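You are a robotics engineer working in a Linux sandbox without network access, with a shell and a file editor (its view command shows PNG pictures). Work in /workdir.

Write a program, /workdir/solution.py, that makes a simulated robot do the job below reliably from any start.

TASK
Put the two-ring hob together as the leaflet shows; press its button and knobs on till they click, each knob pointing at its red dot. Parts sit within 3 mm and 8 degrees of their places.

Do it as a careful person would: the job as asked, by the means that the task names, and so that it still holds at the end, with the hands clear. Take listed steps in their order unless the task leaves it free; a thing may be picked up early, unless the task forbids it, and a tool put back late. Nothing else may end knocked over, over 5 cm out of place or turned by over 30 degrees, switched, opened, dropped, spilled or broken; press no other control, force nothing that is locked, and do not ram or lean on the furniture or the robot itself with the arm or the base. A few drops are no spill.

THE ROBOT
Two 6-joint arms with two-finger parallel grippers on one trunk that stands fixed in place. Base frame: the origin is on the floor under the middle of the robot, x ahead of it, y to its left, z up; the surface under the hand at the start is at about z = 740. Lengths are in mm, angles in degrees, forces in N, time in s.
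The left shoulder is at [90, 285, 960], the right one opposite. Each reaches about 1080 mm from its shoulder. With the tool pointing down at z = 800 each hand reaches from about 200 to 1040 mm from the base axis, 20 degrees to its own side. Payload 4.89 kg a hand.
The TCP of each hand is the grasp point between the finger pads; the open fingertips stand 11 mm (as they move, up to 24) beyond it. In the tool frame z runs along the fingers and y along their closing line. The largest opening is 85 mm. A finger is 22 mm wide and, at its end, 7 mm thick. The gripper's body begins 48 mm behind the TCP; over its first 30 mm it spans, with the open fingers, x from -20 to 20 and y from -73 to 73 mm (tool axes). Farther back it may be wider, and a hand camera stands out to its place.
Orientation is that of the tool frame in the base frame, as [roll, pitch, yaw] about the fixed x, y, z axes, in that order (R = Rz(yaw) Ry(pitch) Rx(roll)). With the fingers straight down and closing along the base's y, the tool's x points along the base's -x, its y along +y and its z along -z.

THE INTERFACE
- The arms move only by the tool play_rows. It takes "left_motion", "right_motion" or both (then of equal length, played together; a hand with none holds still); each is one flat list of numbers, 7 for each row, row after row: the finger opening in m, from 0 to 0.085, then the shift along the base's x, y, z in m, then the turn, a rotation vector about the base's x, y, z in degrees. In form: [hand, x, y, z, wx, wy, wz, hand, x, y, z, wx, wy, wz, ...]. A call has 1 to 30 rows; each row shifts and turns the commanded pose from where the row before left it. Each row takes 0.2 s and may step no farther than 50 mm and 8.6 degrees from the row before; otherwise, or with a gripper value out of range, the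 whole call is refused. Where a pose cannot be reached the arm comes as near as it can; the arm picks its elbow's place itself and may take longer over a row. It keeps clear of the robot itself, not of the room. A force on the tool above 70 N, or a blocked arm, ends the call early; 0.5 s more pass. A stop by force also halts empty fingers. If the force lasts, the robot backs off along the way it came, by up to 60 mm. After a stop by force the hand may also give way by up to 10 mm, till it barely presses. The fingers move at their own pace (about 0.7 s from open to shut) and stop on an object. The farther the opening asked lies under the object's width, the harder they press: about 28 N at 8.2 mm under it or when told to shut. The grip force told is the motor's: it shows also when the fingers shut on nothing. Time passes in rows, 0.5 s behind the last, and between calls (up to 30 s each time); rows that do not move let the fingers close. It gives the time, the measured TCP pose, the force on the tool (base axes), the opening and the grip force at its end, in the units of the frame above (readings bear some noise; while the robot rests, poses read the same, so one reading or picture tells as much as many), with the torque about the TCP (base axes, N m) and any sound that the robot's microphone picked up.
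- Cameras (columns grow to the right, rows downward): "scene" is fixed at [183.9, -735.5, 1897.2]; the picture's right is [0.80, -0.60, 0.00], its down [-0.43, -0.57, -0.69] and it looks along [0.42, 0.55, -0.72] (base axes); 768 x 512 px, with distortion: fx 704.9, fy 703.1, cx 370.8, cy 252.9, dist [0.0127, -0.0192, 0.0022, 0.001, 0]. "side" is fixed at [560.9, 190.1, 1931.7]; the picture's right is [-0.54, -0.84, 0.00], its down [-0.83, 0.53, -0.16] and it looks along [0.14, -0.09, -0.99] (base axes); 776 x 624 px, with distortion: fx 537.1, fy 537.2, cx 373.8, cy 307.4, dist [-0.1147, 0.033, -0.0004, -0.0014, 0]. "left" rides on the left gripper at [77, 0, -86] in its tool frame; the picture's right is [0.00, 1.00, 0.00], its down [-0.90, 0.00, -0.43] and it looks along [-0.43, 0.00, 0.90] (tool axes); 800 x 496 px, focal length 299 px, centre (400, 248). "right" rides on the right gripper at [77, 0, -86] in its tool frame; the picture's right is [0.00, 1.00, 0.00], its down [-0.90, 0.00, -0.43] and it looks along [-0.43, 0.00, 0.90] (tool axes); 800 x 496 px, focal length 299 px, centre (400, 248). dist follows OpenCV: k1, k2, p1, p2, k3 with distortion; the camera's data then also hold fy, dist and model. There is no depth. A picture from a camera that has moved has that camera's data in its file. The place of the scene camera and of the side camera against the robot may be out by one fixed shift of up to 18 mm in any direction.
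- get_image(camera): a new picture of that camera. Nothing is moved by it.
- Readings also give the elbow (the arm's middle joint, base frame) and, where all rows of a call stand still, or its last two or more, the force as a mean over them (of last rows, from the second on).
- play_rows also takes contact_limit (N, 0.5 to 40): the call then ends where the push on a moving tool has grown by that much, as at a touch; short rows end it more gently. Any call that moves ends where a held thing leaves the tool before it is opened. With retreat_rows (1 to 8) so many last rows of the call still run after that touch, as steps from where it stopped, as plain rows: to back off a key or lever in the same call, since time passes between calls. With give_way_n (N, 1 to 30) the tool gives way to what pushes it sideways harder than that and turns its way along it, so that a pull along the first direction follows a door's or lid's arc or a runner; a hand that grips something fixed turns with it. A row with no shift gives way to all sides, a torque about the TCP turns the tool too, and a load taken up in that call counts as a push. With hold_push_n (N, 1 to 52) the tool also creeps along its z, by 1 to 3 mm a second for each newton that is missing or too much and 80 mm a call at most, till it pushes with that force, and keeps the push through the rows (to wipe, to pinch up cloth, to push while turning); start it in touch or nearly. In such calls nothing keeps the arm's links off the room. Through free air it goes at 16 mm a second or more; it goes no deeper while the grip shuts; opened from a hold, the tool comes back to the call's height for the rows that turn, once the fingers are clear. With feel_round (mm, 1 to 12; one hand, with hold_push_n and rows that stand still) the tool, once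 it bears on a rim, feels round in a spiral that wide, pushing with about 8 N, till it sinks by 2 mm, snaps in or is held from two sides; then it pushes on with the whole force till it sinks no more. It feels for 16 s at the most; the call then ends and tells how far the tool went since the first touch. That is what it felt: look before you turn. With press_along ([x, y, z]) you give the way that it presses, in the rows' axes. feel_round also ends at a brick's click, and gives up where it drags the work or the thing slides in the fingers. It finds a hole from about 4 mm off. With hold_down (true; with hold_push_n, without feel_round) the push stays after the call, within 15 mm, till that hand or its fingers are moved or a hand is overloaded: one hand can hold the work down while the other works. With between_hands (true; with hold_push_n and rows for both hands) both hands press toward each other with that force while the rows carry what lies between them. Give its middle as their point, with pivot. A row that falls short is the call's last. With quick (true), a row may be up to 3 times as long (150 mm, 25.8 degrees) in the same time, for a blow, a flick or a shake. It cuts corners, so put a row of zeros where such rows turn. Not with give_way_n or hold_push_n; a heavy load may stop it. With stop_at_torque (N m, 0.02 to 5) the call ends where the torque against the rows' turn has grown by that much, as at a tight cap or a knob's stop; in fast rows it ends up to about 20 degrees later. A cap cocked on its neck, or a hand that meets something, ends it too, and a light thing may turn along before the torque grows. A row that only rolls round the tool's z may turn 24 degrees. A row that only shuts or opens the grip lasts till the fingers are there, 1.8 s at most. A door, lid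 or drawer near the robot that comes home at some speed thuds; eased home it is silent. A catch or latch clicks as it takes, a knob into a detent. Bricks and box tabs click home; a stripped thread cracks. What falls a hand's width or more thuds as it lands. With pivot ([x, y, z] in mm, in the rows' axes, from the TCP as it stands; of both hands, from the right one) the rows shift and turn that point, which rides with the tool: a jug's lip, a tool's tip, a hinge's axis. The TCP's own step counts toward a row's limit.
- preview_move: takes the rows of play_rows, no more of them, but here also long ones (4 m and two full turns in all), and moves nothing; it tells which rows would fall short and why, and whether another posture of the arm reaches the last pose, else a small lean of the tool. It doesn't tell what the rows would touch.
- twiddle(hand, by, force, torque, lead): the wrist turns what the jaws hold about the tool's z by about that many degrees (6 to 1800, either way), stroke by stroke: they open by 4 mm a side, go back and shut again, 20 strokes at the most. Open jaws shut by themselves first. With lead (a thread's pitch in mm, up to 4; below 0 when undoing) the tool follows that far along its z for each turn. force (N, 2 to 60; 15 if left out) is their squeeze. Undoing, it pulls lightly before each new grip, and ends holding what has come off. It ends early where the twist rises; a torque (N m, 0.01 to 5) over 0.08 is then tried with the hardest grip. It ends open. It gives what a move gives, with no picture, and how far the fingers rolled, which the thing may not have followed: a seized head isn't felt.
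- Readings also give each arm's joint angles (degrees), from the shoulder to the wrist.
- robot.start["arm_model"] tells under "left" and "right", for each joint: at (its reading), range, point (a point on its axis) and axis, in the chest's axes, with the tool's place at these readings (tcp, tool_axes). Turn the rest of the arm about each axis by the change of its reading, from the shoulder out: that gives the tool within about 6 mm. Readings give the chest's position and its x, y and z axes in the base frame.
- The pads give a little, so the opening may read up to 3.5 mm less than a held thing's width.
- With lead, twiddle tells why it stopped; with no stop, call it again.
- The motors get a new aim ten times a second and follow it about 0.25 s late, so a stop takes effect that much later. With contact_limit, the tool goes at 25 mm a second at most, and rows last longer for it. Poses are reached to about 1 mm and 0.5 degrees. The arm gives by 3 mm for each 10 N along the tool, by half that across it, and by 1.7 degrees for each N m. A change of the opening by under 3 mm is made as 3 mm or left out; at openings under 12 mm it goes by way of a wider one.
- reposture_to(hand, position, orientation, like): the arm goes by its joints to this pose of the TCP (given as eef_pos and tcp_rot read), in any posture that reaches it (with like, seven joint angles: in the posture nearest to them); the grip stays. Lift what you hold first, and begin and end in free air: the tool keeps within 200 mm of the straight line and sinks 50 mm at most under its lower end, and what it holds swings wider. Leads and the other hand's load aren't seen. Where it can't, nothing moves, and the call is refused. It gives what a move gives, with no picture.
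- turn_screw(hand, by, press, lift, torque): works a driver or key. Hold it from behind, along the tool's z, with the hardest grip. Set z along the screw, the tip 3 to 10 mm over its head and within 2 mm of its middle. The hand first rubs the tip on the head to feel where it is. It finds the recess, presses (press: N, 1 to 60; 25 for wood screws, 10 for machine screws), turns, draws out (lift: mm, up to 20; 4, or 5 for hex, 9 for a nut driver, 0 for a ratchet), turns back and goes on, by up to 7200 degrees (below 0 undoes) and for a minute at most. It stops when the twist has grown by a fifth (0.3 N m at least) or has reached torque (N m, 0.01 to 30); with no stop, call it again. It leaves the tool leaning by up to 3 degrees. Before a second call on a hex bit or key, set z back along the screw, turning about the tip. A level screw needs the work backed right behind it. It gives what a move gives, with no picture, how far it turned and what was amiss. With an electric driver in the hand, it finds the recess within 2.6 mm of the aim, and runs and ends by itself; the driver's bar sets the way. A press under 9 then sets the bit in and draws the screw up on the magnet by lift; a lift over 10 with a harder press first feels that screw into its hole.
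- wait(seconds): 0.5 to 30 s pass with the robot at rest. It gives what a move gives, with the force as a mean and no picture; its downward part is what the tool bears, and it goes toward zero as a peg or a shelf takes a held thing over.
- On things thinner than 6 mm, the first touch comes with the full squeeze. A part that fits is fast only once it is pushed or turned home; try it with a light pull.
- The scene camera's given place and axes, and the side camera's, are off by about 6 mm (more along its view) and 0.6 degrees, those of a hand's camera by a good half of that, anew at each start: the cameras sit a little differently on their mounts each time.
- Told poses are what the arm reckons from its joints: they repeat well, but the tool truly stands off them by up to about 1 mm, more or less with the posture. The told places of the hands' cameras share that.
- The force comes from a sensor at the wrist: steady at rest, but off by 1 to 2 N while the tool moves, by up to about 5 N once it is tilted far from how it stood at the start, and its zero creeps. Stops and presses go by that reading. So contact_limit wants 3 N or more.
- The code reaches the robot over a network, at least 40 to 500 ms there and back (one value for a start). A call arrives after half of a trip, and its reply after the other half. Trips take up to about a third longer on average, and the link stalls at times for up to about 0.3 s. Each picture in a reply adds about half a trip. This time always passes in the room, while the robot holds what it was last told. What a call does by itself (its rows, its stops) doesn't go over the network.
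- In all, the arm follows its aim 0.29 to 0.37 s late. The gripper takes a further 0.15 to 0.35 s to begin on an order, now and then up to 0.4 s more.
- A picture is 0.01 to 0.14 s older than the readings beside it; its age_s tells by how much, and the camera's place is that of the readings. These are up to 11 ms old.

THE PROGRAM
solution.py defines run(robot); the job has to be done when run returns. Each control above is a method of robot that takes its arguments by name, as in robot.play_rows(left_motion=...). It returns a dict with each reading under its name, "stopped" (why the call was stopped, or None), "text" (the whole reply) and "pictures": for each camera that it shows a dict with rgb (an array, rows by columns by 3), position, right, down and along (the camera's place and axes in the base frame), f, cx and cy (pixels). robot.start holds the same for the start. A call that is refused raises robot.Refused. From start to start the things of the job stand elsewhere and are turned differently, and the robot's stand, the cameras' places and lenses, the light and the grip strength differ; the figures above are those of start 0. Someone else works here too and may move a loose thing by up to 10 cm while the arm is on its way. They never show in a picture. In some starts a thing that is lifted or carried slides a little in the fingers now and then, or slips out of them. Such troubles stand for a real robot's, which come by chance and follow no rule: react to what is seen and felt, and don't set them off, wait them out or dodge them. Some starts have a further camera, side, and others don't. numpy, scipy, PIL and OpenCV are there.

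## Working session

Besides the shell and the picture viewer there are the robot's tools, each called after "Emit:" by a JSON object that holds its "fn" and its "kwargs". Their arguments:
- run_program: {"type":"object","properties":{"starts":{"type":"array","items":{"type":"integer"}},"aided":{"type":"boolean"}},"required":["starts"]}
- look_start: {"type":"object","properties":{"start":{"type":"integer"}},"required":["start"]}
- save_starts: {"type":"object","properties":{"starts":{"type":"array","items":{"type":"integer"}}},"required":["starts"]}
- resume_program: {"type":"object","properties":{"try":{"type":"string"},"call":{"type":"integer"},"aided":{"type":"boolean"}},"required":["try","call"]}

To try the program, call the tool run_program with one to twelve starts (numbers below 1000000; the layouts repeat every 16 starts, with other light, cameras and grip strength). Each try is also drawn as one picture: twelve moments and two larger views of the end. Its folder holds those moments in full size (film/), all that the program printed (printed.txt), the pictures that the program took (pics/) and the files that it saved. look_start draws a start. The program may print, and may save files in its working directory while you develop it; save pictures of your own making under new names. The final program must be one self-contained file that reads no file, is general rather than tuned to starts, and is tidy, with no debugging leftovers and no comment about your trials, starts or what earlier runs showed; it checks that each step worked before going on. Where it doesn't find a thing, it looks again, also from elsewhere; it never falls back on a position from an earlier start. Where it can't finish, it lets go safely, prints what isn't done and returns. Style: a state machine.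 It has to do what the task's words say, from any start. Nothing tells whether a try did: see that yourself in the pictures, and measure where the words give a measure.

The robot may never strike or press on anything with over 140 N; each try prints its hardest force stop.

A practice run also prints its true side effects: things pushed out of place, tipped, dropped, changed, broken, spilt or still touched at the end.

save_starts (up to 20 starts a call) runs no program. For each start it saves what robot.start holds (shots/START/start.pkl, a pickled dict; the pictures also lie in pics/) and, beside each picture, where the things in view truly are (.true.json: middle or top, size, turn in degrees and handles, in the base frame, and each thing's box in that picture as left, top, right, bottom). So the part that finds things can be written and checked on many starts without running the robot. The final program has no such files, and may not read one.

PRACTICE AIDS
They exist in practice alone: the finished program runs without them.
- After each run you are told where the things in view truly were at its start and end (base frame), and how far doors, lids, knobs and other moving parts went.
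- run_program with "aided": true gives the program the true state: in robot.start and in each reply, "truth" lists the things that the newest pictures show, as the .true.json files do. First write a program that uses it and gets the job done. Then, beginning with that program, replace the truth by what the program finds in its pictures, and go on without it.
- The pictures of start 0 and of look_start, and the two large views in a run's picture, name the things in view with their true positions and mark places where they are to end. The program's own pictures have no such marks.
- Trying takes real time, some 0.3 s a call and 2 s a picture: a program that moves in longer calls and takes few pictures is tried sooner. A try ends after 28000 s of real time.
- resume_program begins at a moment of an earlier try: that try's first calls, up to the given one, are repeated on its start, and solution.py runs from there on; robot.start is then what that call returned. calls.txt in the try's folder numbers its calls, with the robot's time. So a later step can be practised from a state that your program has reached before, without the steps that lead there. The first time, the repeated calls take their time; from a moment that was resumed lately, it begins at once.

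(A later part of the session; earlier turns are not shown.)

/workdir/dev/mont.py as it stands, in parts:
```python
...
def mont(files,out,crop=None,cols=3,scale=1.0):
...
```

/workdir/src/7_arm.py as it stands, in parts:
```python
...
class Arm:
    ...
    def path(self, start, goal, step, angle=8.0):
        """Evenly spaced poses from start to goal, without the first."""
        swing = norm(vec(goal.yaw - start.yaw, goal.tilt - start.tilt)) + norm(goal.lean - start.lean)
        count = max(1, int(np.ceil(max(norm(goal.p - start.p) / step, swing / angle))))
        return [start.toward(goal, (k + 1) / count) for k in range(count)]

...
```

```bash
cd /workdir && cat src/6_*.py src/7_*.py src/8_*.py
```

```text
# ---------------------------------------------------------------- what stands on the table

class Bench:
    """The hob, its leaflet's stand, the loose parts and the fitted ones."""

    def __init__(self, hob):
        self.hob = hob
        self.loose = []
        self.fitted = {}    # slot -> the part's frame on the hob

    @property
    def table(self):
        return self.hob.p[2] - PLATE_HEIGHT

    def parts(self):
        return self.loose + [Part(slot.kind, self.hob @ frame) for slot, frame in self.fitted.items()]

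    def gap(self, points, without=None, floor=True):
        """How far points are from the nearest thing; with floor, from the table and the hob's plate too."""
        q = self.hob.local(points)
        slope = (LEAFLET_FOOT - q) @ turn([0, LEAFLET_LEAN, 0])[:, 0]
        leaflet = np.max([slope, abs(q[..., 1]) - LEAFLET_HALF_WIDTH, q[..., 2] - LEAFLET_TOP, -10 - q[..., 2]], 0)
        low, high = q.reshape(-1, 3).min(0), q.reshape(-1, 3).max(0)
        gaps = [leaflet] + [box_gap(q, *box) for box in (GAS_INLET, STAND_BOARD, STAND_LEGS) + OTHER_WORK
                            if np.all(box[0] < high + 30) and np.all(box[1] > low - 30)]
        body = box_gap(q, *BODY)
        gaps += [body, q[..., 2] + PLATE_HEIGHT] if floor else [np.where(box_gap(q[..., :2], BODY[0][:2], BODY[1][:2]) < 0, 99, body)]
        if low[2] < 50:
            half = np.stack([q[..., 0], abs(q[..., 1]), q[..., 2]], -1)
            gaps += [ring_gap(half - (x, y, 0), radius, height) for x, y, radius, height in
                     ((0, POST_Y, 17, 18.5), (STEM_X, STEM_Y, 10.5, 7), (STEM_X, STEM_Y, 3, 22), (STEM_X, 0, 3.5, 12))]
        gaps += [part.gap(points) for part in self.parts() if part is not without
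                 and box_gap(self.hob.local(part.frame.p), low, high) < part.kind.radius + part.kind.height + 20]
        return np.min(gaps, 0)

    def mask_hob(self, view):
        """Hides the hob, what is fitted on it and the leaflet's stand in a picture of the table."""
        for box in (BODY, STAND_BOARD):
            view.mask(self.hob(corners(box)[1::2]), 1)
        for slot, frame in self.fitted.items():
            if slot.kind is not SUPPORT:
                view.mask(Part(slot.kind, self.hob @ frame).points(), 1)

    def observe(self, view, centre, reach):
        """Brings the loose parts up to date from a picture of the table; returns those that it shows."""
        self.mask_hob(view)
        wanted = [slot.kind for slot in SLOTS if slot not in self.fitted]
        seen = find_parts(view, [kind for kind in KINDS if kind in wanted], np.r_[centre[:2], self.table], reach)
        for part in seen:
            rivals = [old for old in self.loose if overlap(part, old)]
            if any(old.merit > part.merit * (1.3 if old.kind is part.kind else 1) for old in rivals):
                continue
            self.loose = [old for old in self.loose if old not in rivals]
            alike = [old for old in self.loose if old.kind is part.kind]
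            moved = [old for old in alike if old not in seen and norm(old.frame.p - part.frame.p) < 130]
            if moved and len(alike) >= wanted.count(part.kind):
                self.loose.remove(min(moved, key=lambda old: norm(old.frame.p - part.frame.p)))
            self.loose.append(part)
        return seen


# ---------------------------------------------------------------- the arms

class Trouble(Exception):
    """A step didn't work; the message says why."""


class Arm:
    """One arm: its reach, its motions and its camera."""

    def __init__(self, robot, side):
        self.robot, self.side = robot, side
        self.sign = 1 if side == "left" else -1
        model = robot.start["arm_model"][side]
        points, axes = np.array(model["point"]) + robot.start["chest position"], np.array(model["axis"])
        across = self.sign * axes[1]
        links = np.diff(points[[1, 3, 4]], axis=0)
        self.base = points[0]
        self.length = norm(links - np.outer(links @ across, across)).sum()
        self.offset = (points[0] - points[5]) @ across
        self.wrist_link = abs((points[6] - points[5]) @ axes[5])
        self.hand_length = points[5][2] - model["tcp"][2] - robot.start["chest position"][2]
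        self.roll_limit = model["range"][6][1]
        self.mount = np.zeros(6)
        self.hob = None
        self.opening = FULL_OPENING
        self.pose = Pose(np.zeros(3), -self.sign * 180)
        self.note(robot.start)
        self.pose = Pose.of(self.tool, self.pose.yaw)

    def note(self, reply):
        self.reply = reply  # DEV
        angles = Rotation.from_euler("xyz", reply[self.side + "_tcp_rot"], degrees=True)
        self.tool = Frame(vec(*reply[self.side + "_eef_pos"]), angles.as_matrix())
        self.pose = replace(self.pose, p=self.tool.p)
        self.width = reply[self.side + "_gripper_width"]
        self.force = vec(*reply[self.side + "_contact_force"])
        return reply

    def posture(self, pose):
        """The wrist's two centres, the reach to spare and the roll of the last joint at a pose."""
        x, _, z = pose.frame.R.T
        centre = pose.p - self.hand_length * z
        span = max(norm((centre - self.base)[:2]), self.offset + 1)
        swing = bearing(centre - self.base) + self.sign * np.degrees(np.arcsin(self.offset / span))
        across = heading(swing + 90)
        link = unit(np.cross(z, across))
        inner = centre - self.wrist_link * link + self.sign * self.offset * across
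        rough = self.sign * (pose.yaw - swing) + 180
        exact = self.sign * np.degrees(np.arctan2(np.cross(link, x) @ z, -link @ x))
        return centre, inner, self.length - norm(inner - self.base), rough + wrap(exact - rough)

    def reaches(self, pose, spare=6.0, spare_roll=5.0):
        _, _, left_over, roll = self.posture(pose)
        return left_over >= spare and abs(roll) <= self.roll_limit - spare_roll

    def unwrapped(self, yaws, point):
        """These yaws as they count within the one turn that the wrist can make over a point."""
        middle = self.outward(point, 170)
        return middle + wrap(yaws - middle)

    def outward(self, point, offset=15.0):
        """The yaw that turns the camera's side away from the shoulder, short by an offset."""
        return float(bearing(point - self.base)) - self.sign * offset

    def raised(self, pose, z):
        """The pose lifted as far toward the height z as the arm reaches."""
        heights = np.linspace(z, pose.p[2], 12)
        return next((pose.at_height(h) for h in heights if self.reaches(pose.at_height(h), 3, 1)), pose)

    def drawn_in(self, pose, distance):
        """The pose moved toward the shoulder, with the wrist eased away from the ends of its turn."""
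        ease = np.clip(self.outward(pose.p, 170) - pose.yaw, -distance / 5, distance / 5)
        return replace(pose, p=pose.p - distance * heading(bearing(pose.p - self.base)), yaw=pose.yaw + ease)

    def path(self, start, goal, step, angle=8.0):
        """Evenly spaced poses from start to goal, without the first."""
        swing = norm(vec(goal.yaw - start.yaw, goal.tilt - start.tilt)) + norm(goal.lean - start.lean)
        count = max(1, int(np.ceil(max(norm(goal.p - start.p) / step, swing / angle))))
        return [start.toward(goal, (k + 1) / count) for k in range(count)]

    def play(self, rows, **options):
        motion = [float(v) for row in rows for v in (self.opening / 1000, *(row[:3] / 1000), *row[3:])]
        return self.note(self.robot.play_rows(**{self.side + "_motion": motion}, **options))

    def move(self, goal, step=40.0, touch=None):
        """Goes straight to a pose; with touch, only till that force. Returns whether it touched."""
        for _ in range(2):
            if self.stroke(goal, step, touch):
                return True
            if norm(goal.p - self.tool.p) < 5:
                return False
        self.pose = Pose.of(self.tool, goal.yaw)
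        raise Trouble(f"the {self.side} arm fell short of its pose")

    def stroke(self, goal, step, touch):
        start = self.pose
        poses = self.path(start, goal, step, min(7.5, step / 4 + 1))
        slack = turn_vector(self.tool.R @ start.frame.R.T)
        frames = [self.tool] + [Frame(q.p, turn(slack * max(0, 1 - (k + 1) / min(len(poses), 8))) @ q.frame.R)
                                for k, q in enumerate(poses)]
        rows = [np.r_[b.p - a.p, turn_vector(b.R @ a.R.T)] for a, b in zip(frames, frames[1:])]
        options = {"contact_limit": touch} if touch else {}
        for first in range(0, len(rows), 30):
            stopped = self.play(rows[first:first + 30], **options)["stopped"]
            if stopped:
                gaps = [norm(q.p - self.tool.p) + 2 * norm(turn_vector(q.frame.R @ self.tool.R.T))
                        for q in [start] + poses]
                self.pose = replace(([start] + poses)[int(np.argmin(gaps))], p=self.tool.p)
                if touch and "as much as was asked" in stopped:
                    return True
                raise Trouble(f"the {self.side} arm {stopped}")
        self.pose = replace(goal, p=self.tool.p)
        return False

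    def settle(self, goal, within=0.35):
        """Goes to a pose and corrects what the joints fall short by."""
        for _ in range(4):
            self.move(goal, 12)
            if norm((self.tool.p - goal.p)[:2]) < within:
                break

    def push(self, force, **options):
        """Presses straight down with a force; returns the reply."""
        return self.play([np.zeros(6)] * 4, hold_push_n=force, press_along=[0, 0, -1], **options)

    def grip(self, opening):
        self.opening = min(opening, FULL_OPENING)
        self.play([np.zeros(6)])

    def look(self):
        reply = self.robot.get_image(camera=self.side)
        return View(reply["pictures"][self.side], self.mount, self.width)

    def viewpoint(self, target, yaw, tilt, height):
        """A pose within reach whose camera, at that height over the target, has it in the free part of its picture."""
        axes = Pose(np.zeros(3), yaw, tilt).frame
        sight = axes(vec(-0.25, 0, 0.97))
        pose = Pose(target + sight * height / sight[2] - axes(CAMERA_IN_TOOL), yaw, tilt)
        while self.posture(pose)[2] < 12:
            pose = pose.shifted(-8 * heading(bearing(pose.p - self.base)))
        return pose


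# ---------------------------------------------------------------- planning

TILTS = (0, 10, 20, -10, 28, -20, 35, -30)
STANDOFF = 50.0
WRIST_RADIUS = 65.0
DETOUR_COST = 6.0


@dataclass
class Reach:
    """A tool pose at a part or at its place, the way out of it, and what speaks against it."""
    pose: Pose
    out: np.ndarray
    cost: float

    @property
    def hover(self):
        return self.pose.shifted(self.out)


@dataclass
class Plan:
    """How an arm takes a part to a slot or, without one, to a free spot on the table."""
    arm: Arm
    part: Part
    pick: Reach
    place: Reach
    goal: Frame
    slot: Slot
    lowest: float   # the height on the part down to which the fingertips go
    cost: float


def clearance(bench, arm, poses, opening, load=(), without=None, floor=True):
    """The least distance of the hand and its load (points in the tool's frame) from other things."""
    shape = np.vstack([hand_points(round(opening)), np.reshape(load, (-1, 3))])
    wrists = np.array([arm.posture(pose)[:2] for pose in poses])
    return min(bench.gap(np.array([pose.frame(shape) for pose in poses]), without, floor).min(),
               bench.gap(wrists, without).min() - WRIST_RADIUS)


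def crowding(gap):
    return np.inf if gap < 1.5 else 24 / min(gap, 12) - 2


def in_sight(bench, part, pose):
    """The share of a part's rim that nothing hides from the camera at this pose."""
    rim = part.frame(circle(*part.kind.rims[0][:2], 12))
    rays = rim + np.linspace(0.03, 0.9, 20)[:, None, None] * (pose.frame(CAMERA_IN_TOOL) - rim)
    return np.mean(bench.gap(rays, part).min(0) > 0)


def picking(bench, arm, part, yaw, tilt, lowest):
    """The best way to take a part with this yaw and tilt, or None."""
    pose = grasp_pose(part.kind, part.frame, yaw, tilt, lowest)
    if not arm.reaches(pose):
        return None
    opening = open_for(part.kind)
    gap = clearance(bench, arm, [pose], opening, (), part, False)
    if crowding(gap) == np.inf:
        return None
    options = []
    for slant in (0, 30, -30):
        out = STANDOFF * (UP + np.tan(np.radians(slant)) * heading(yaw))
        way = [pose.shifted(out * share) for share in (0.2, 0.4, 0.7, 1)]
        if arm.reaches(way[-1]):
            least = min(gap, clearance(bench, arm, way, opening, pose.frame.local(part.points()), part, False))
            hidden = 1 - in_sight(bench, part, way[-1])
            options.append(Reach(pose, out, crowding(least) + abs(slant) / 30 + (8 * hidden if hidden < 0.4 else np.inf)))
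            if options[-1].cost < 1:
                break
    return min((option for option in options if option.cost < np.inf), key=lambda option: option.cost, default=None)


def placing(bench, arm, part, frame, rise, yaw, tilt, lowest):
    """The way to put a part down on a frame with this yaw and tilt, or None."""
    pose = grasp_pose(part.kind, frame, yaw, tilt, lowest)
    if not (arm.reaches(pose, 10) and arm.reaches(pose.shifted(STANDOFF * UP))):
        return None
    opening = open_for(part.kind)
    cost = crowding(clearance(bench, arm, [pose, pose.shifted(rise * UP)], opening, (), part, False) + 1)
    return Reach(pose, rise * UP, cost) if cost < np.inf else None


def tilt_cost(kind, tilt):
    """Tilted pads have little hold on a low part, and a camera swung down sees badly."""
    ideal = 10 if kind is SUPPORT else 0
    return ((tilt - ideal) / (kind.band[1] - kind.band[0] + 3)) ** 2 + 0.15 * max(-tilt, 0)


def best_plan(bench, arm, part, seat, slot, shunned, ceiling=np.inf):
    """The arm's cheapest plan below the ceiling for taking a part to a seat, or None."""
    kind, best = part.kind, None
    on_table = part.frame.p[2] < bench.table + 5 and part.frame.tilt < 5 and kind is not DISH and kind is not SUPPORT
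    lowest = 1.5 + (max(kind.band[1] - 16, 0) if on_table and slot is None else kind.band[0])
    picks = np.arange(0, 360, 90) + part.frame.yaw if kind is SUPPORT else np.arange(0, 360, 10.0)
    if kind is KNOB:
        picks = picks[abs(wrap(picks - part.frame.yaw, 180)) < 55]
    for tilt in sorted(TILTS, key=lambda t: tilt_cost(kind, t)):
        base = tilt_cost(kind, tilt) * (1 if slot else 0.3)
        if base >= ceiling:
            break

        @functools.lru_cache(None)
        def place_at(yaw):
            return placing(bench, arm, part, seat, slot.hover if slot else 25, yaw, tilt, lowest)

        for yaw in arm.unwrapped(picks, part.frame.p):
            if any(other is arm and abs(wrap(yaw - y, 180)) < 25 and abs(tilt - t) < 15 for other, y, t in shunned):
                continue
            pick = picking(bench, arm, part, yaw, tilt, lowest)
            if pick is None or base + pick.cost >= ceiling:
                continue
            if slot and kind.period:
                places = yaw + seat.yaw - part.frame.yaw + np.arange(0, 360, kind.period)
            else:
                places = np.arange(0, 360, 10.0)
            natural = yaw + wrap(bearing(seat.p - arm.base) - bearing(part.frame.p - arm.base))
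            for to in sorted(arm.unwrapped(places, seat.p), key=lambda to: abs(to - natural)):
                cost = base + pick.cost + abs(to - natural) / 90 + abs(yaw - arm.outward(part.frame.p, 60)) / 200
                place = place_at(round(to, 1)) if cost < ceiling else None
                if place and cost + place.cost < ceiling:
                    ceiling = cost + place.cost
                    best = Plan(arm, part, pick, place, level(seat.p, part.frame.yaw + to - yaw), slot, lowest, ceiling)
    return best


def free_spots(bench, part, slot):
    """Level frames on the table with room for a part and the fingers, best first for going on to the slot."""
    radius = part.kind.radius
    spots = bench.hob([(x, y, -PLATE_HEIGHT) for x in range(-265 + radius, -40, 20) for y in range(-400, 401, 20)])
    room = np.min([bench.gap(spots + z * UP, part, False) for z in (5, 27)], 0) - radius
    room[box_gap(bench.hob.local(spots), *BODY) < radius] = 0
    merit = np.minimum(room, 45) - abs(bench.hob.local(spots)[:, 1] - 0.5 * slot.seat.p[1]) / 12
    chosen = []
    for k in np.argsort(-merit):
        if room[k] > 15 and all(norm(spots[k] - other) > 60 for other in chosen + [part.frame.p]):
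            chosen.append(spots[k])
    return [level(spot) for spot in chosen[:6]]


def plan_for(bench, arms, part, slot, shunned=()):
    """The best plan for taking a part to its slot, or first to a better spot on the table; None if there is none."""
    best = None
    for arm in sorted(arms, key=lambda arm: -arm.sign * slot.seat.p[1]):
        best = best_plan(bench, arm, part, bench.hob @ slot.seat, slot, shunned, best.cost - 0.5 if best else np.inf) or best
    if best and best.cost < DETOUR_COST:
        return best
    for spot in free_spots(bench, part, slot):
        detour = None
        for arm in arms:
            detour = best_plan(bench, arm, part, spot, None, shunned, detour.cost if detour else np.inf) or detour
        if detour:
            return best if best and best.cost < detour.cost + DETOUR_COST / 2 else detour
    return best


def route(bench, arm, goal, load=(), without=None):
    """Waypoints from the arm's pose to the goal that keep clear of things; the lowest and shortest that do."""
    start = arm.pose
    opening = max(arm.opening, arm.width)
    needed = min(12, *(clearance(bench, arm, [pose], opening, load, without) - 1 for pose in (start, goal)))
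    top = max(start.p[2], goal.p[2])
    for pull, rise in sorted(itertools.product((0, 60, 130, 220), (0, 15, 30, 50, 75, 105, 140, 200)), key=sum):
        ends = [arm.raised(pose, top + rise) for pose in (start, goal)]
        inner = [arm.drawn_in(pose, pull).at_height(top + rise) for pose in ends]
        points = [ends[0]] + inner + [ends[1], goal]
        points = [b for a, b in zip([start] + points, points) if norm(b.p - a.p) + abs(b.yaw - a.yaw) + abs(b.tilt - a.tilt) > 0.5]
        poses = [pose for a, b in zip([start] + points, points) for pose in arm.path(a, b, 15, 10)]
        if all(arm.reaches(pose, 2, 1) for pose in poses) and all(
                clearance(bench, arm, poses[k:k + 6], opening, load, without) >= needed for k in range(0, len(poses), 6)):
            return points
    return None
```

```bash
cd /workdir && cat src/9_*.py; cat dev/logged.py; cat dev/sum.py; cat dev/log.py; cat dev/data.py
```

```text
# ---------------------------------------------------------------- the job

TOUCH = 4.0
MOST_FAILURES = 3
OVERVIEWS = ((690, 60, 1110), (760, 160, 1100), (600, -60, 1120), (780, -40, 1080))
CALIBRATION_VIEWS = ((200, -15, 200), (150, 0, 190), (95, 12, 190), (15, 12, 200), (15, 32, 190))
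SURVEY_VIEWS = ((-200, 100), (-190, 380), (-20, 370), (130, 350))


class Assembly:
    """The state machine. Each state does one step, checks it and returns the next state."""

    def __init__(self, robot):
        self.robot = robot  # DEV
        self.arms = [Arm(robot, "left"), Arm(robot, "right")]
        self.arm = self.bench = self.slot = self.plan = None
        self.held = None    # the frame of the part in the hand, in the tool's frame
        self.shunned = []   # grasps of the present part that met something
        self.failures = 0

    def run(self):
        state = self.locate_hob
        while state:
            try:
                state = state()
            except Trouble as trouble:
                print(f"{self.slot.name if self.slot else 'hob'}: {trouble}")
                self.dev('TROUBLE', str(trouble))  # DEV
                self.failures += 1
                state = self.recover if self.failures <= MOST_FAILURES else self.give_up
                if self.failures > MOST_FAILURES + 1: state = None  # DEV

    def dev(self, *a):  # DEV
        print(f"[{self.arm.reply['clock']:.0f} #{self.robot.calls}]", *[np.round(x, 1) if isinstance(x, np.ndarray) else round(x, 2) if isinstance(x, float) else x for x in a], file=open('dev.txt', 'a'))  # DEV

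    # ------------------------------------------------------------ getting about

    def park(self, arm):
        goal = Pose(vec(480, arm.sign * 520, 1060), -arm.sign * 120)
        if norm(arm.pose.p - goal.p) > 10:
            self.travel(arm, goal)

    def use(self, arm):
        """Makes this the working arm, with the other one out of its way."""
        for other in self.arms:
            if other is not arm:
                self.park(other)
        self.arm = arm
        if self.bench:
            self.bench.hob = arm.hob or self.bench.hob

    def travel(self, arm, goal):
        part = self.plan.part if self.held else None
        load = Part(part.kind, self.held).points() if part else ()
        waypoints = route(self.bench, arm, goal, load, part) if self.bench else [goal]
        if waypoints is None:
            raise Trouble(f"the {arm.side} arm has no free way")
        for waypoint in waypoints:
            arm.move(waypoint, 30 if part else 45)

    def look_at_table(self, arm, spot, height=330):
        self.use(arm)
        arm.opening = FULL_OPENING
        self.travel(arm, arm.viewpoint(spot, arm.outward(spot), 18, height))
        return self.bench.observe(arm.look(), spot, 0.8 * height)

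    def hob_in(self, view):
        """The hob's frame as this picture has it, free of the arm's own error at this pose."""
        frame, share = fit_edges([view], plate_outline, self.bench.hob, [1.2, 1.2, 0.7, 0, 0, 0.15], (5, 3, 1.5))
        self.dev('   hob', self.bench.hob.local(frame.p), round(frame.yaw - self.bench.hob.yaw, 2), round(share, 2))  # DEV
        return frame

    # ------------------------------------------------------------ states: getting to know the table

    def locate_hob(self):
        for place, arm in itertools.product(OVERVIEWS, self.arms):
            self.use(arm)
            arm.move(Pose(vec(*place) * (1, arm.sign, 1), -arm.sign * 180, -12))
            hob = find_hob(arm.look(), TABLE_ABOUT + PLATE_HEIGHT)
            if hob:
                self.bench = Bench(hob)
                return self.calibrate
        raise Trouble("it isn't in sight")

    def calibrate(self):
        """Each arm feels the plate's height, then fits its camera's mount and the hob to views from all round."""
        for arm in (arm for arm in self.arms if arm.hob is None):
            self.use(arm)
            spot = Pose(self.bench.hob(vec(-95, arm.sign * 145, 0)), -arm.sign * 180)
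            arm.opening = 20
            self.travel(arm, spot.shifted(70 * UP))
            if not arm.move(spot, 3, TOUCH):
                raise Trouble("its plate wasn't felt")
            hob = level(np.r_[self.bench.hob.p[:2], arm.tool.p[2] - tip_reach(20)], self.bench.hob.yaw)
            arm.move(spot.shifted(120 * UP))
            arm.opening = FULL_OPENING
            views, middle = [], hob(vec(-10, arm.sign * 50, 0))
            for offset, tilt, height in CALIBRATION_VIEWS:
                arm.move(arm.viewpoint(middle, arm.outward(middle, offset), tilt, height))
                views.append(arm.look())
            sightings = [(view, marks) for view in views if len(marks := find_marks(view, hob, 9)) >= 2]
            if len(sightings) < 3:
                raise Trouble("too few of its holes were seen")
            hob, mount, miss = fit_hob(*zip(*sightings), hob, arm.mount, [20, 20, 0.3, 5], [3, 3, 3, 0.35, 0.35, 0.35])
            if miss > 0.5:
                raise Trouble("its holes don't fit the pictures")
            arm.hob, arm.mount = hob, mount
            self.dev(arm.side, 'hob', hob.p, mount, round(miss, 2))  # DEV
            self.robot.keep(arm.side, (hob.p, hob.yaw, mount))  # DEV
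            self.survey(arm)
        return self.choose

    def survey(self, arm):
        for x, y in SURVEY_VIEWS:
            self.look_at_table(arm, arm.hob(vec(x, arm.sign * y, -PLATE_HEIGHT)))

    def search(self):
        """Looks over the whole table anew."""
        self.bench.loose = []
        for arm in sorted(self.arms, key=lambda arm: arm is not self.arm):
            self.survey(arm)
        return self.choose

    # ------------------------------------------------------------ states: one part

    def choose(self):
        slot = next((slot for slot in SLOTS if slot not in self.bench.fitted), None)
        if slot is None:
            return self.finish
        if slot is not self.slot:
            self.slot, self.shunned, self.failures = slot, [], 0
        parts = sorted((part for part in self.bench.loose if part.kind is slot.kind),
                       key=lambda part: -self.bench.hob.local(part.frame.p)[1] * np.sign(slot.seat.p[1]))
        if not parts:
            raise Trouble("the part isn't in sight")
        self.plan = next(filter(None, (plan_for(self.bench, self.arms, part, slot, self.shunned) for part in parts)), None)
        if self.plan is None:
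            raise Trouble("the part can't be reached")
        p = self.plan; self.dev(slot.name, p.arm.side, 'STAGE' * (not p.slot), 'yaw', p.pick.pose.yaw, p.place.pose.yaw, 'tilt', p.pick.pose.tilt, 'cost', p.cost)  # DEV
        return self.approach

    def approach(self):
        """Hovers over the part and makes sure that it is still there."""
        plan, arm, kind = self.plan, self.plan.arm, self.slot.kind
        self.use(arm)
        arm.opening = open_for(kind)
        self.travel(arm, plan.pick.hover)
        seen = [part for part in self.bench.observe(arm.look(), plan.part.frame.p, 115) if part.kind is kind]
        part = min(seen, key=lambda part: norm(part.frame.p - plan.part.frame.p), default=None)
        if part is None:
            raise Trouble("the part is no longer where it was")
        self.bench.loose = [old for old in self.bench.loose if old is not plan.part and not overlap(old, part)] + [part]
        turned = wrap(part.frame.yaw - plan.part.frame.yaw, kind.period) if kind.period else 0
        self.dev('   seen', part.frame.p - plan.part.frame.p, turned, round(part.share, 2), round(part.in_sight, 2))  # DEV
        if norm(part.frame.p - plan.part.frame.p) > 5 or abs(turned) > 15:
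            return self.choose
        yaw = plan.pick.pose.yaw + turned * (kind is SUPPORT)
        plan.pick.pose = grasp_pose(kind, part.frame, yaw, plan.pick.pose.tilt, plan.lowest)
        plan.part = part
        return self.grasp

    def grasp(self):
        plan, arm, kind = self.plan, self.arm, self.slot.kind
        arm.move(plan.pick.hover, 12)
        if arm.move(plan.pick.pose, 4, TOUCH) and norm(arm.tool.p - plan.pick.pose.p) > 2:
            self.shunned.append((arm, plan.pick.pose.yaw, plan.pick.pose.tilt))
            arm.move(plan.pick.hover, 15)
            raise Trouble("the hand met something on its way down")
        arm.settle(plan.pick.pose, 0.8)
        arm.grip(0)
        if not self.holds():
            arm.grip(open_for(kind))
            arm.move(plan.pick.hover, 15)
            raise Trouble("the fingers didn't close on the part")
        view = arm.look()
        part = fit_part(view, kind, plan.part.frame, 2, 0.3, 0.7, (6, 3, 1.5))
        self.held = arm.tool.inverse() @ part.frame
        q = fit_part(view, kind, part.frame, 3, 3, 3); self.dev('   grip', arm.width, 'moved', arm.tool.local(part.frame.p) - arm.tool.local(plan.part.frame.p), round(part.share, 2), 'held', self.held.p, 'free', arm.tool.local(q.frame.p) - self.held.p, q.frame.lean, round(q.share, 2))  # DEV
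        arm.move(plan.pick.hover, 15)
        return self.carry

    def holds(self):
        width = self.slot.kind.width
        return 0.95 * width - 4 < self.arm.width < width + 3

    def carry(self):
        self.travel(self.arm, self.pose_for(self.plan.goal.shifted(self.plan.place.out), self.plan.place.pose.yaw))
        if not self.holds():
            raise Trouble("the part slipped out of the fingers")
        return self.align

    def pose_for(self, frame, near_yaw):
        """The tool's pose that brings the held part to a frame."""
        return Pose.of(frame @ self.held.inverse(), near_yaw)

    def align(self):
        """Measures the part in the hand and the hob in one picture, and lines the two up."""
        plan, arm, slot = self.plan, self.arm, self.slot
        view = arm.look()
        expected = arm.tool @ self.held
        part = fit_part(view, slot.kind, expected, 1, 1, 2, (6, 3, 1.5))
        self.dev('   in hand', arm.tool.local(part.frame.p) - self.held.p, part.frame.lean, round(part.share, 2), round(part.in_sight, 2), arm.width)  # DEV
        self.held = arm.tool.inverse() @ part.frame
        yaw = part.frame.yaw
        if plan.slot:
            view.mask(part.points()) if slot.kind is not SUPPORT else None
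            seat = slot.seat
            if slot.on:
                seat = seat.shifted((self.bench.fitted[slot.on].p - slot.on.seat.p) * (0.7, 0.7, 0))
            seat = self.hob_in(view) @ seat
            if slot.kind.period:
                yaw += wrap(seat.yaw - yaw, slot.kind.period)
            plan.goal = level(seat.p, yaw)
        else:
            plan.goal = level(plan.goal.p, yaw)
        return self.seat

    def seat(self):
        plan, arm, slot = self.plan, self.arm, self.slot
        home = self.pose_for(plan.goal, arm.pose.yaw)
        entry = slot.entry if plan.slot else 0
        arm.move(home.at_height(arm.pose.p[2]), 12)
        if not arm.move(home.shifted((entry + 5) * UP), 4, TOUCH):
            arm.settle(home.shifted((entry + 4) * UP))
            touched = arm.move(home.shifted(-8 * UP), 1.5, TOUCH)
        self.dev('   touch at', arm.tool.p - home.p, arm.force, arm.reply['stopped'] is not None, arm.reply.get('heard'))  # DEV
        if plan.slot and slot.clicks:
            reply = arm.push(25)
            self.dev('   pushed', arm.tool.p - home.p, arm.force, reply.get('heard'))  # DEV
        return self.release

    def release(self):
        plan, arm, slot = self.plan, self.arm, self.slot
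        expected = arm.tool @ self.held
        arm.grip(open_for(slot.kind))
        self.held = None
        arm.move(arm.pose.shifted(STANDOFF * UP), 15)
        view = arm.look()
        part = fit_part(view, slot.kind, expected, 2, 2, 3, (6, 3, 1.5))
        self.bench.loose.remove(plan.part)
        if not plan.slot:
            self.bench.loose.append(part)
            return self.choose
        on_hob = self.hob_in(view).inverse() @ part.frame
        self.dev('   placed', on_hob.p - slot.seat.p, on_hob.lean, on_hob.yaw, round(part.share, 2))  # DEV
        self.bench.fitted[slot] = on_hob
        return self.choose

    # ------------------------------------------------------------ states: trouble and the end

    def recover(self):
        if self.bench is None:
            return self.locate_hob
        if self.held:
            self.arm.grip(open_for(self.slot.kind))
            self.held = None
        self.arm.move(self.arm.pose.shifted(20 * UP), 15)
        return self.search if all(arm.hob for arm in self.arms) else self.calibrate

    def give_up(self):
        return self.finish

    def finish(self):
        for arm in self.arms:
            self.park(arm)
        missing = [slot.name for slot in SLOTS if slot not in self.bench.fitted]
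        print("Not done: " + ", ".join(missing) if missing else "The hob is put together.")


def run(robot):
    robot = Logged(robot)  # DEV
    Assembly(robot).run()


class Logged:
    def __init__(self, robot):
        import pickle
        self.r, self.start, self.calls, self.kept, self.pickle, self.Refused = robot, robot.start, 0, {}, pickle, robot.Refused
        self.log = []
        np.set_printoptions(suppress=True, linewidth=200, legacy="1.25") if np.__version__ >= "2" else np.set_printoptions(suppress=True, linewidth=200)

    def keep(self, key, value):
        self.kept[key] = value
        self.pickle.dump(self.kept, open('cal.pkl', 'wb'))

    def __getattr__(self, name):
        def call(**k):
            self.calls += 1
            r = getattr(self.r, name)(**k)
            self.pickle.dump((self.calls, name, k, {a: b for a, b in r.items() if a != 'pictures'}), open('log.pkl', 'ab'))
            return r
        return call
import sys,re,glob
import numpy as np
def nums(s): return [float(x) for x in re.findall(r'-?\d+\.?\d*(?:e-?\d+)?',s)]
for run in sys.argv[1:]:
  for d in sorted(glob.glob(f'/workdir/runs/{run}*')):
    print('==',d.split('/')[-1]);cur=''
    for l in open(d+'/dev.txt'):
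        t,rest=l.rstrip().split('] ',1);n=nums(rest);k=rest.split()[0]
        if not rest.startswith(' ') and 'yaw' in rest: cur=re.sub(r'\s+',' ',rest);continue
        bad=k in('TROUBLE','NOTE')
        if k=='seen': bad=max(map(abs,n[:3]))>3 or n[4]<.72
        if k=='grip': bad=max(map(abs,n[1:4]))>1.2 or n[4]<.6
        if k=='in': bad=max(map(abs,n[:3]))>1.0 or max(map(abs,n[3:5]))>2 or n[6]<.55
        if k=='hob': bad=max(map(abs,n[:3]))>1.5 or n[4]<.25
        if k=='touch': bad=abs(n[2]-(1.5 if re.match('(left|right) knob (left|right)|igniter',cur) else 0))>1.6 or max(map(abs,n[:2]))>1 or 'False' in rest
        if k=='pushed': bad='snap' not in rest
        if k=='placed': bad=np.hypot(*n[:2])>1.6 or abs(n[2])>1.5 or max(map(abs,n[3:5]))>2.5 or n[7]<.6
        if bad: print(t,cur[:60],'::',re.sub(r'\s+',' ',rest))
import pickle,sys,numpy as np
def load(run):
    f=open(f'/workdir/runs/{run}/log.pkl','rb');out=[]
    while True:
        try: out.append(pickle.load(f))
        except EOFError: return out
if __name__=='__main__':
    np.set_printoptions(precision=1,suppress=True,linewidth=200)
    for n,name,k,r in load(sys.argv[1]):
        if int(sys.argv[2])<=n<=int(sys.argv[3]):
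            if name=='get_image': print(n,name,k);continue
            s='left' if 'left_motion' in k else 'right';m=np.array(k[s+'_motion']).reshape(-1,7)
            print(n,s[0],len(m),'open %.0f'%(m[-1,0]*1000),m[:,1:4].sum(0)*1000,m[:,4:].sum(0),{a:b for a,b in k.items() if 'motion' not in a},'->',r['clock'],r[s+'_eef_pos'],r[s+'_tcp_rot'],'F',r[s+'_contact_force'],'w',r[s+'_gripper_width'],(r['stopped'] or '')[:60],r.get('heard',''))
            if len(sys.argv)>4: print('     ',r['text'].split('\nclock')[0][:400])
import sys,glob,json,pickle,cv2,numpy as np
sys.path.insert(0,'/workdir/dev')
import geo
from hob import *
RUNS=['runs/007_start17']+['runs/008_start%d'%s for s in (16,18,24,26,28,29)]
def survey(run,n=4):
    cal=pickle.load(open('/workdir/'+run+'/cal.pkl','rb'));out=[]
    for side in ('left','right'):
        for f in sorted(glob.glob(f'/workdir/{run}/pics/*_{side}.png'))[-n:]:
            v=View(geo.load(f[:-4]),cal[side][2],85);v.side=side;v.hob=level(cal[side][0],cal[side][1]);v.name=f;v.raw=geo.load(f[:-4])['rgb'];out.append(v)
    return out
def truth(start):
    T={}
    for f in glob.glob(f'/workdir/shots/{start%16}/pics/*.true.json'):
        for t in json.load(open(f))['things']: T[(t['name'],tuple(t['centre']))]=t
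    return list(T.values())
def orth(v,c,half,res):
    g=grid(half,res)[::-1,::-1]+c
    return cv2.remap(v.raw,v.project(g).astype(np.float32),None,cv2.INTER_CUBIC)
def sheet(ims,cols,out):
    ims=list(ims)
    while len(ims)%cols: ims.append(0*ims[0])
    geo.save(out,np.vstack([np.hstack(ims[i:i+cols]) for i in range(0,len(ims),cols)]).astype(np.uint8))
```

```bash
cd /workdir && ls runs; ls runs/010_start0 runs/010_start0/pics | head -40; python3 dev/sum.py 010; cat dev/geo.py dev/t2.py dev/mont.py
```

```text
002_start0
003_start6
004_start6
005_start6
006_start16
006_start17
006_start28
007_start17
008_start16
008_start18
008_start24
008_start26
008_start28
008_start29
009_start7
010_start0
010_start1
010_start2
010_start3
010_start4
010_start5
runs/010_start0:
cal.pkl
calls.txt
dev.txt
film
film.png
log.pkl
pics
printed.txt
solution.py

runs/010_start0/pics:
000_left.json
000_left.png
000_right.json
000_right.png
000_scene.json
000_scene.png
000_side.json
000_side.png
004_left.json
004_left.png
011_left.json
011_left.png
014_left.json
014_left.png
016_left.json
016_left.png
019_left.json
019_left.png
021_left.json
021_left.png
025_left.json
025_left.png
027_left.json
027_left.png
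030_left.json
030_left.png
032_left.json
032_left.png
== 010_start0
[467 #290 right pan support right yaw 43.08 45.2 tilt 10 cost 0.34 :: TROUBLE the part is no longer where it was
[518 #316 right pan support right yaw 43.07 45.2 tilt 10 cost 0.34 :: TROUBLE the part is no longer where it was
[568 #342 right pan support right yaw 43.09 45.2 tilt 10 cost 0.34 :: TROUBLE the part is no longer where it was
[799 #480 right knob right yaw 130.0 317.0 tilt 10 cost 5.0 ::  touch at [-0.1 -0.1 12.4] [ 0.5 -0.3 0.5] True None
[801 #481 right knob right yaw 130.0 317.0 tilt 10 cost 5.0 ::  pushed [-0.1 -0.1 -0.3] [-1.6 -0.9 4.1] None
== 010_start1
[206 #116 large burner right yaw 40.0 60.0 tilt 35 cost 5.62 ::  grip 55.2 moved [1.4 1.3 0.8] 0.72 held [-15.8 0.8 35.3] free [ 0.1 -0. -0.5] [-0.3 0.4 0. ] 0.81
[269 #152 small burner left yaw -60.0 -40.0 tilt 28 cost 4.4 ::  touch at [ 0.3 0. 11.9] [-1.1 -0.4 -0.8] True None
[273 #155 small burner left yaw -60.0 -40.0 tilt 28 cost 4.4 ::  hob [-2.3 -0.5 -0.4] 0.01 0.65
[273 #155 small burner left yaw -60.0 -40.0 tilt 28 cost 4.4 ::  placed [ 3.3 -0.8 7.2] [-2.3 -1.7 0. ] 19.78 0.47
[306 #177 large flame ring left yaw -60.0 -50.0 tilt 10 cost 1.91 ::  placed [-0.3 -2. 1. ] [ 0.6 -1.3 0. ] 10.16 0.9
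[346 #200 small flame ring right yaw 30.0 30.0 tilt 10 cost 5.23 ::  touch at [ 0.9 -0.5 5.2] [-0.6 0.6 0.8] True None
[349 #203 small flame ring right yaw 30.0 30.0 tilt 10 cost 5.23 ::  placed [2.3 0.6 4.2] [ 0.9 -1.5 0. ] -0.18 0.79
[384 #221 large cap left yaw -80.0 -80.0 tilt 20 cost 5.49 ::  in hand [-0.2 0.6 1.3] [-1.1 -0.7 0. ] 0.97 0.75 57.2
[397 #231 large cap left yaw -80.0 -80.0 tilt 20 cost 5.49 ::  placed [-0.4 -2.2 -1.4] [-0.7 0.4 0. ] 0.25 1.0
[419 #241 small cap right yaw 380.0 360.0 tilt 10 cost 4.04 :: TROUBLE the part is no longer where it was
[500 #281 small cap right yaw 380.0 360.0 tilt 10 cost 4.04 ::  grip 44.8 moved [-0.1 1.4 0. ] 0.74 held [-3.5 0.9 30. ] free [-0.1 0.1 -0. ] [ 0. -0. 0.] 0.82
[518 #292 small cap right yaw 380.0 360.0 tilt 10 cost 4.04 ::  placed [ 0.7 1. -2.9] [-0.4 -3. 0. ] -19.91 0.83
[604 #341 right pan support right yaw 42.06 45.1 tilt 10 cost 0.27 ::  hob [-1.9 -0.4 -0.2] -0.04 0.35
[685 #388 right knob collar right yaw 150.0 150.0 tilt 0 cost 0.37 ::  placed [-0.6 1.1 2. ] [-1.3 -1.1 0. ] -0.13 0.81
[724 #409 left knob left yaw -170.0 -31.4 tilt 10 cost 4.07 ::  touch at [ 0.2 -0.4 11.9] [-0.1 -0.1 0.4] True None
[770 #435 right knob right yaw 80.0 233.2 tilt 10 cost 4.84 ::  touch at [ 0.5 0.3 11.3] [0.4 0. 0.3] True None
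== 010_start2
[301 #181 small flame ring right yaw 30.0 30.0 tilt 10 cost 1.89 ::  grip 43.6 moved [0.1 1.4 0. ] 0.69 held [-3.6 1. 30.1] free [ 0.2 0.4 -1. ] [-1.9 0.9 0. ] 0.72
[410 #248 small cap right yaw 30.0 20.0 tilt 0 cost 1.71 :: TROUBLE the right arm has no free way
[520 #313 left pan support left yaw -46.81 -45.2 tilt 20 cost 0.94 ::  in hand [-1.8 0. -0.3] [ 1.1 1. -0. ] 0.41 0.82 7.9
[530 #320 left pan support left yaw -46.81 -45.2 tilt 20 cost 0.94 ::  touch at [-0.4 0.1 4.4] [ 1.1 0.5 -0.6] True None
[571 #348 right pan support right yaw 42.81 45.0 tilt 10 cost 0.28 ::  hob [-1.9 0.1 0.2] 0.0 0.33
[571 #348 right pan support right yaw 42.81 45.0 tilt 10 cost 0.28 ::  placed [ 2.4 0.5 -0.2] [ 0.2 -0.1 0. ] 45.19 0.82
[717 #437 right knob right yaw 140.0 52.9 tilt 0 cost 3.39 ::  touch at [ 0. -0. 12.1] [0.4 0.1 1.4] True None
== 010_start3
[472 #270 left pan support left yaw -342.51 -314.9 tilt 20 cost 2.48 ::  hob [-1.7 -0.1 -0.1] 0.01 0.34
[484 #279 left pan support left yaw -342.51 -314.9 tilt 20 cost 2.48 ::  hob [-1.7 0.2 0.1] 0.02 0.44
[501 #286 right pan support right yaw 23.96 45.1 tilt 10 cost 0.19 ::  seen [-0.1 -0.6 0.3] -0.16 0.69 0.98
[637 #367 left knob left yaw -140.0 -161.1 tilt 0 cost 2.06 ::  touch at [-0.1 -0.1 12.4] [-0.3 -0.1 0.4] True None
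[656 #377 right knob right yaw 90.0 203.2 tilt 0 cost 3.07 ::  seen [59.5 10.1 0.8] 0.2 0.86 1.0
== 010_start4
[190 #121 large burner right yaw 60.0 80.0 tilt 20 cost 1.83 ::  touch at [ 0.3 0. 12.2] [-1.6 -0.7 -1.1] True None
[193 #124 large burner right yaw 60.0 80.0 tilt 20 cost 1.83 ::  placed [ 0.2 -0.6 13.2] [-1.6 0.3 0. ] 20.08 0.35
[281 #180 small flame ring right yaw 60.0 80.0 tilt 0 cost 1.5 ::  seen [24. 2.9 0. ] 0 0.78 1.0
[283 #182 small flame ring right yaw 60.0 80.0 tilt 0 cost 1.5 :: TROUBLE the part is no longer where it was
[377 #237 large cap left yaw -60.0 -30.0 tilt 20 cost 5.9 :: TROUBLE the part is no longer where it was
[437 #269 large cap left yaw -70.0 -40.0 tilt 20 cost 5.88 :: TROUBLE the part is no longer where it was
[615 #378 right pan support right yaw 29.68 44.9 tilt 20 cost 0.45 ::  seen [-0.3 0.1 0. ] 0.02 0.7 0.96
[630 #389 right pan support right yaw 29.68 44.9 tilt 20 cost 0.45 ::  in hand [ 0.2 -0.4 -0.5] [-0.2 -0.2 0. ] 0.33 0.83 7.9
[634 #391 right pan support right yaw 29.68 44.9 tilt 20 cost 0.45 ::  touch at [ 0.2 -0.2 15.8] [-1.3 -0.2 -2.6] True None
[637 #394 right pan support right yaw 29.68 44.9 tilt 20 cost 0.45 ::  placed [ 3.5 -0.1 12.1] [ 1. -1.1 0. ] 44.65 0.59
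[746 #463 left knob left yaw -190.0 -318.7 tilt 0 cost 3.74 ::  touch at [-0.2 -0.1 11.9] [ 0.3 -1.8 -0.8] True None
[790 #491 right knob right yaw 80.0 31.6 tilt 0 cost 2.8 ::  placed [ 0.9 0.4 -0.8] [ 1.3 -1.9 0. ] -1.41 0.35
[828 #517 igniter button left yaw -100.0 -90.0 tilt 0 cost 0.04 ::  placed [ 0.2 0.3 -2.2] [-1.3 -1.1 0. ] 10.42 0.91
== 010_start5
[353 #195 small flame ring right yaw 70.0 80.0 tilt 0 cost 1.73 ::  placed [0.8 0.6 2. ] [ 0.1 0.2 -0. ] 10.01 0.8
[500 #274 right pan support right yaw 38.82 44.9 tilt 10 cost 0.27 ::  grip 8.0 moved [-0.3 1.5 0.3] 0.75 held [32.8 1. 88.3] free [-0. -0. 0.1] [ 0. -0.3 0. ] 0.76
[520 #286 right pan support right yaw 38.82 44.9 tilt 10 cost 0.27 ::  placed [ 2. -0.6 0.5] [ 0.2 -0.3 0. ] 45.22 0.84
[639 #353 left knob left yaw -160.0 -161.8 tilt 0 cost 1.9 ::  touch at [-0.1 -0.3 12. ] [ 0.3 -0.3 0.9] True None
[677 #371 right knob right yaw 200.0 48.1 tilt 10 cost 3.87 ::  in hand [0.5 1.3 0.3] [ 0.3 0.5 -0. ] 0.78 0.73 34.0
import numpy as np, cv2, json, pickle
def load(path):
    d=json.load(open(path+'.json'))
    for k in ('position','right','down','along'): d[k]=np.array(d[k],float)
    d['rgb']=cv2.imread(path+'.png')[:,:,::-1].copy()
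    return d
def K(p): return np.array([[p['f'],0,p['cx']],[0,p.get('fy',p['f']),p['cy']],[0,0,1.]])
def Rc(p):
    M=np.array([p['right'],p['down'],p['along']],float)
    u,s,vt=np.linalg.svd(M); return u@vt
def proj(p,X):
    X=np.asarray(X,float).reshape(-1,3)
    c=(X-p['position'])@Rc(p).T
    d=np.array(p.get('dist',np.zeros(5)),float)
    return cv2.projectPoints(c,np.zeros(3),np.zeros(3),K(p),d)[0].reshape(-1,2)
def ray(p,uv):
    uv=np.asarray(uv,float).reshape(-1,1,2)
    d=np.array(p.get('dist',np.zeros(5)),float)
    n=cv2.undistortPoints(uv,K(p),d).reshape(-1,2)
    r=np.c_[n,np.ones(len(n))]@Rc(p)
    return r/np.linalg.norm(r,axis=1,keepdims=True)
def onz(p,uv,z):
    r=ray(p,uv); t=(z-p['position'][2])/r[:,2]
    return p['position']+r*t[:,None]
def tri(obs):
    A=np.zeros((3,3));b=np.zeros(3)
    for p,uv in obs:
        r=ray(p,uv)[0]; M=np.eye(3)-np.outer(r,r); A+=M; b+=M@p['position']
    return np.linalg.solve(A,b)
def ortho(p,cx,cy,z,half,res):
    # picture up = +x, picture right = -y
    hx,hy=(half,half) if np.isscalar(half) else half
    xs=cx+hx-np.arange(int(2*hx/res))*res; ys=cy+hy-np.arange(int(2*hy/res))*res
    Y,X=np.meshgrid(ys,xs)
    uv=proj(p,np.c_[X.ravel(),Y.ravel(),np.full(X.size,z)]).astype(np.float32)
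    return cv2.remap(p['rgb'],uv[:,0].reshape(X.shape),uv[:,1].reshape(X.shape),cv2.INTER_CUBIC)
def save(n,im): cv2.imwrite(n,np.ascontiguousarray(im[:,:,::-1]) if im.ndim==3 else im)
from data import *
import hob as H
np.set_printoptions(precision=2,suppress=True,linewidth=200)
r='/workdir/runs/004_start6/pics/'
def V(n,m,w=85):
    p=geo.load(r+n+'_left');v=View(p,m,w);v.raw=p['rgb'];return v
h=level(vec(737.5,55,810));m=np.zeros(6)
vs=[V(n,m) for n in ('046','049','051','054','056','059','061','034')]
seen=[find_marks(v,h,9) for v in vs]
h,m,miss=fit_hob(vs,seen,h,m,[20,20,.3,5],[3,3,3,.35,.35,.35])
def overlay(v,k,f,half,size=520):
    c=v.project(f(vec(0,0,k.height/2)));x,y=c.astype(int);z=size/(2*half)
    M=np.array([[z,0,size/2-z*x],[0,z,size/2-z*y]])
    im=cv2.warpAffine((255*(v.raw/255.)**.7).astype(np.uint8),M,(size,size),flags=cv2.INTER_CUBIC)
    for q in v.project(f(outline_of(k)(v,f).points))@M[:,:2].T+M[:,2]: cv2.circle(im,(int(round(q[0])),int(round(q[1]))),1,(0,255,0),-1)
    return im
if __name__=='__main__':
    print(h.p,h.yaw,m,miss)
    ims=[]
    for k,ns,xy,half in ((SUPPORT,('011','014'),(67,397),120),(KNOB,('036','039'),(-172,58),50),(SMALL_CAP,('026','029'),(-182,170),60),(BUTTON,('041','044'),(-221,-17),35),(DISH,('006','009'),(-133,431),120),(SMALL_BURNER,('016','019'),(117,260),60)):
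        vs=[V(n,m) for n in ns];c=h(vec(*xy,-70))
        f,sc=next(candidates(vs[0],k,c,15))
        f,sh=fit_edges(vs,outline_of(k),f,[3,3,0.3,0,0,5*bool(k.period)])
        print(k.name,f.p,f.yaw,sh)
        ims+=[overlay(v,k,f,half,400 if 0 else 400) for v in vs]
    sheet(ims,4,'../v/a.png')
import sys,glob,cv2,numpy as np
def mont(files,out,crop=None,cols=3,scale=1.0):
    ims=[]
    for f in files:
        im=cv2.imread(f)
        if crop: im=im[crop[1]:crop[3],crop[0]:crop[2]]
        im=cv2.resize(im,None,fx=scale,fy=scale,interpolation=cv2.INTER_CUBIC if scale>1 else cv2.INTER_AREA)
        cv2.putText(im,f.split('/')[-1][:-4],(3,14),0,.5,(0,255,0),1)
        ims.append(im)
    while len(ims)%cols: ims.append(0*ims[0])
    cv2.imwrite(out,np.vstack([np.hstack(ims[i:i+cols]) for i in range(0,len(ims),cols)]))
```

```bash
cd /workdir && python3 -c "
import sys;sys.path.insert(0,'dev')
from mont import *
import glob
fs=[glob.glob(f'runs/{r}/pics/{n:03d}_*.png')[0] for r,n in (('010_start0',290),('010_start1',241),('010_start4',182),('010_start4',237),('010_start4',269),('010_start4',180))]
mont(fs,'v/a.png',cols=2)
"
```

```text
Traceback (most recent call last):
  File "<string>", line 5, in <module>
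    fs=[glob.glob(f'runs/{r}/pics/{n:03d}_*.png')[0] for r,n in (('010_start0',290),('010_start1',241),('010_start4',182),('010_start4',237),('010_start4',269),('010_start4',180))]
        ~~~~~~~~~~~~~~~~~~~~~~~~~~~~~~~~~~~~~~~~~^^^
IndexError: list index out of range
```

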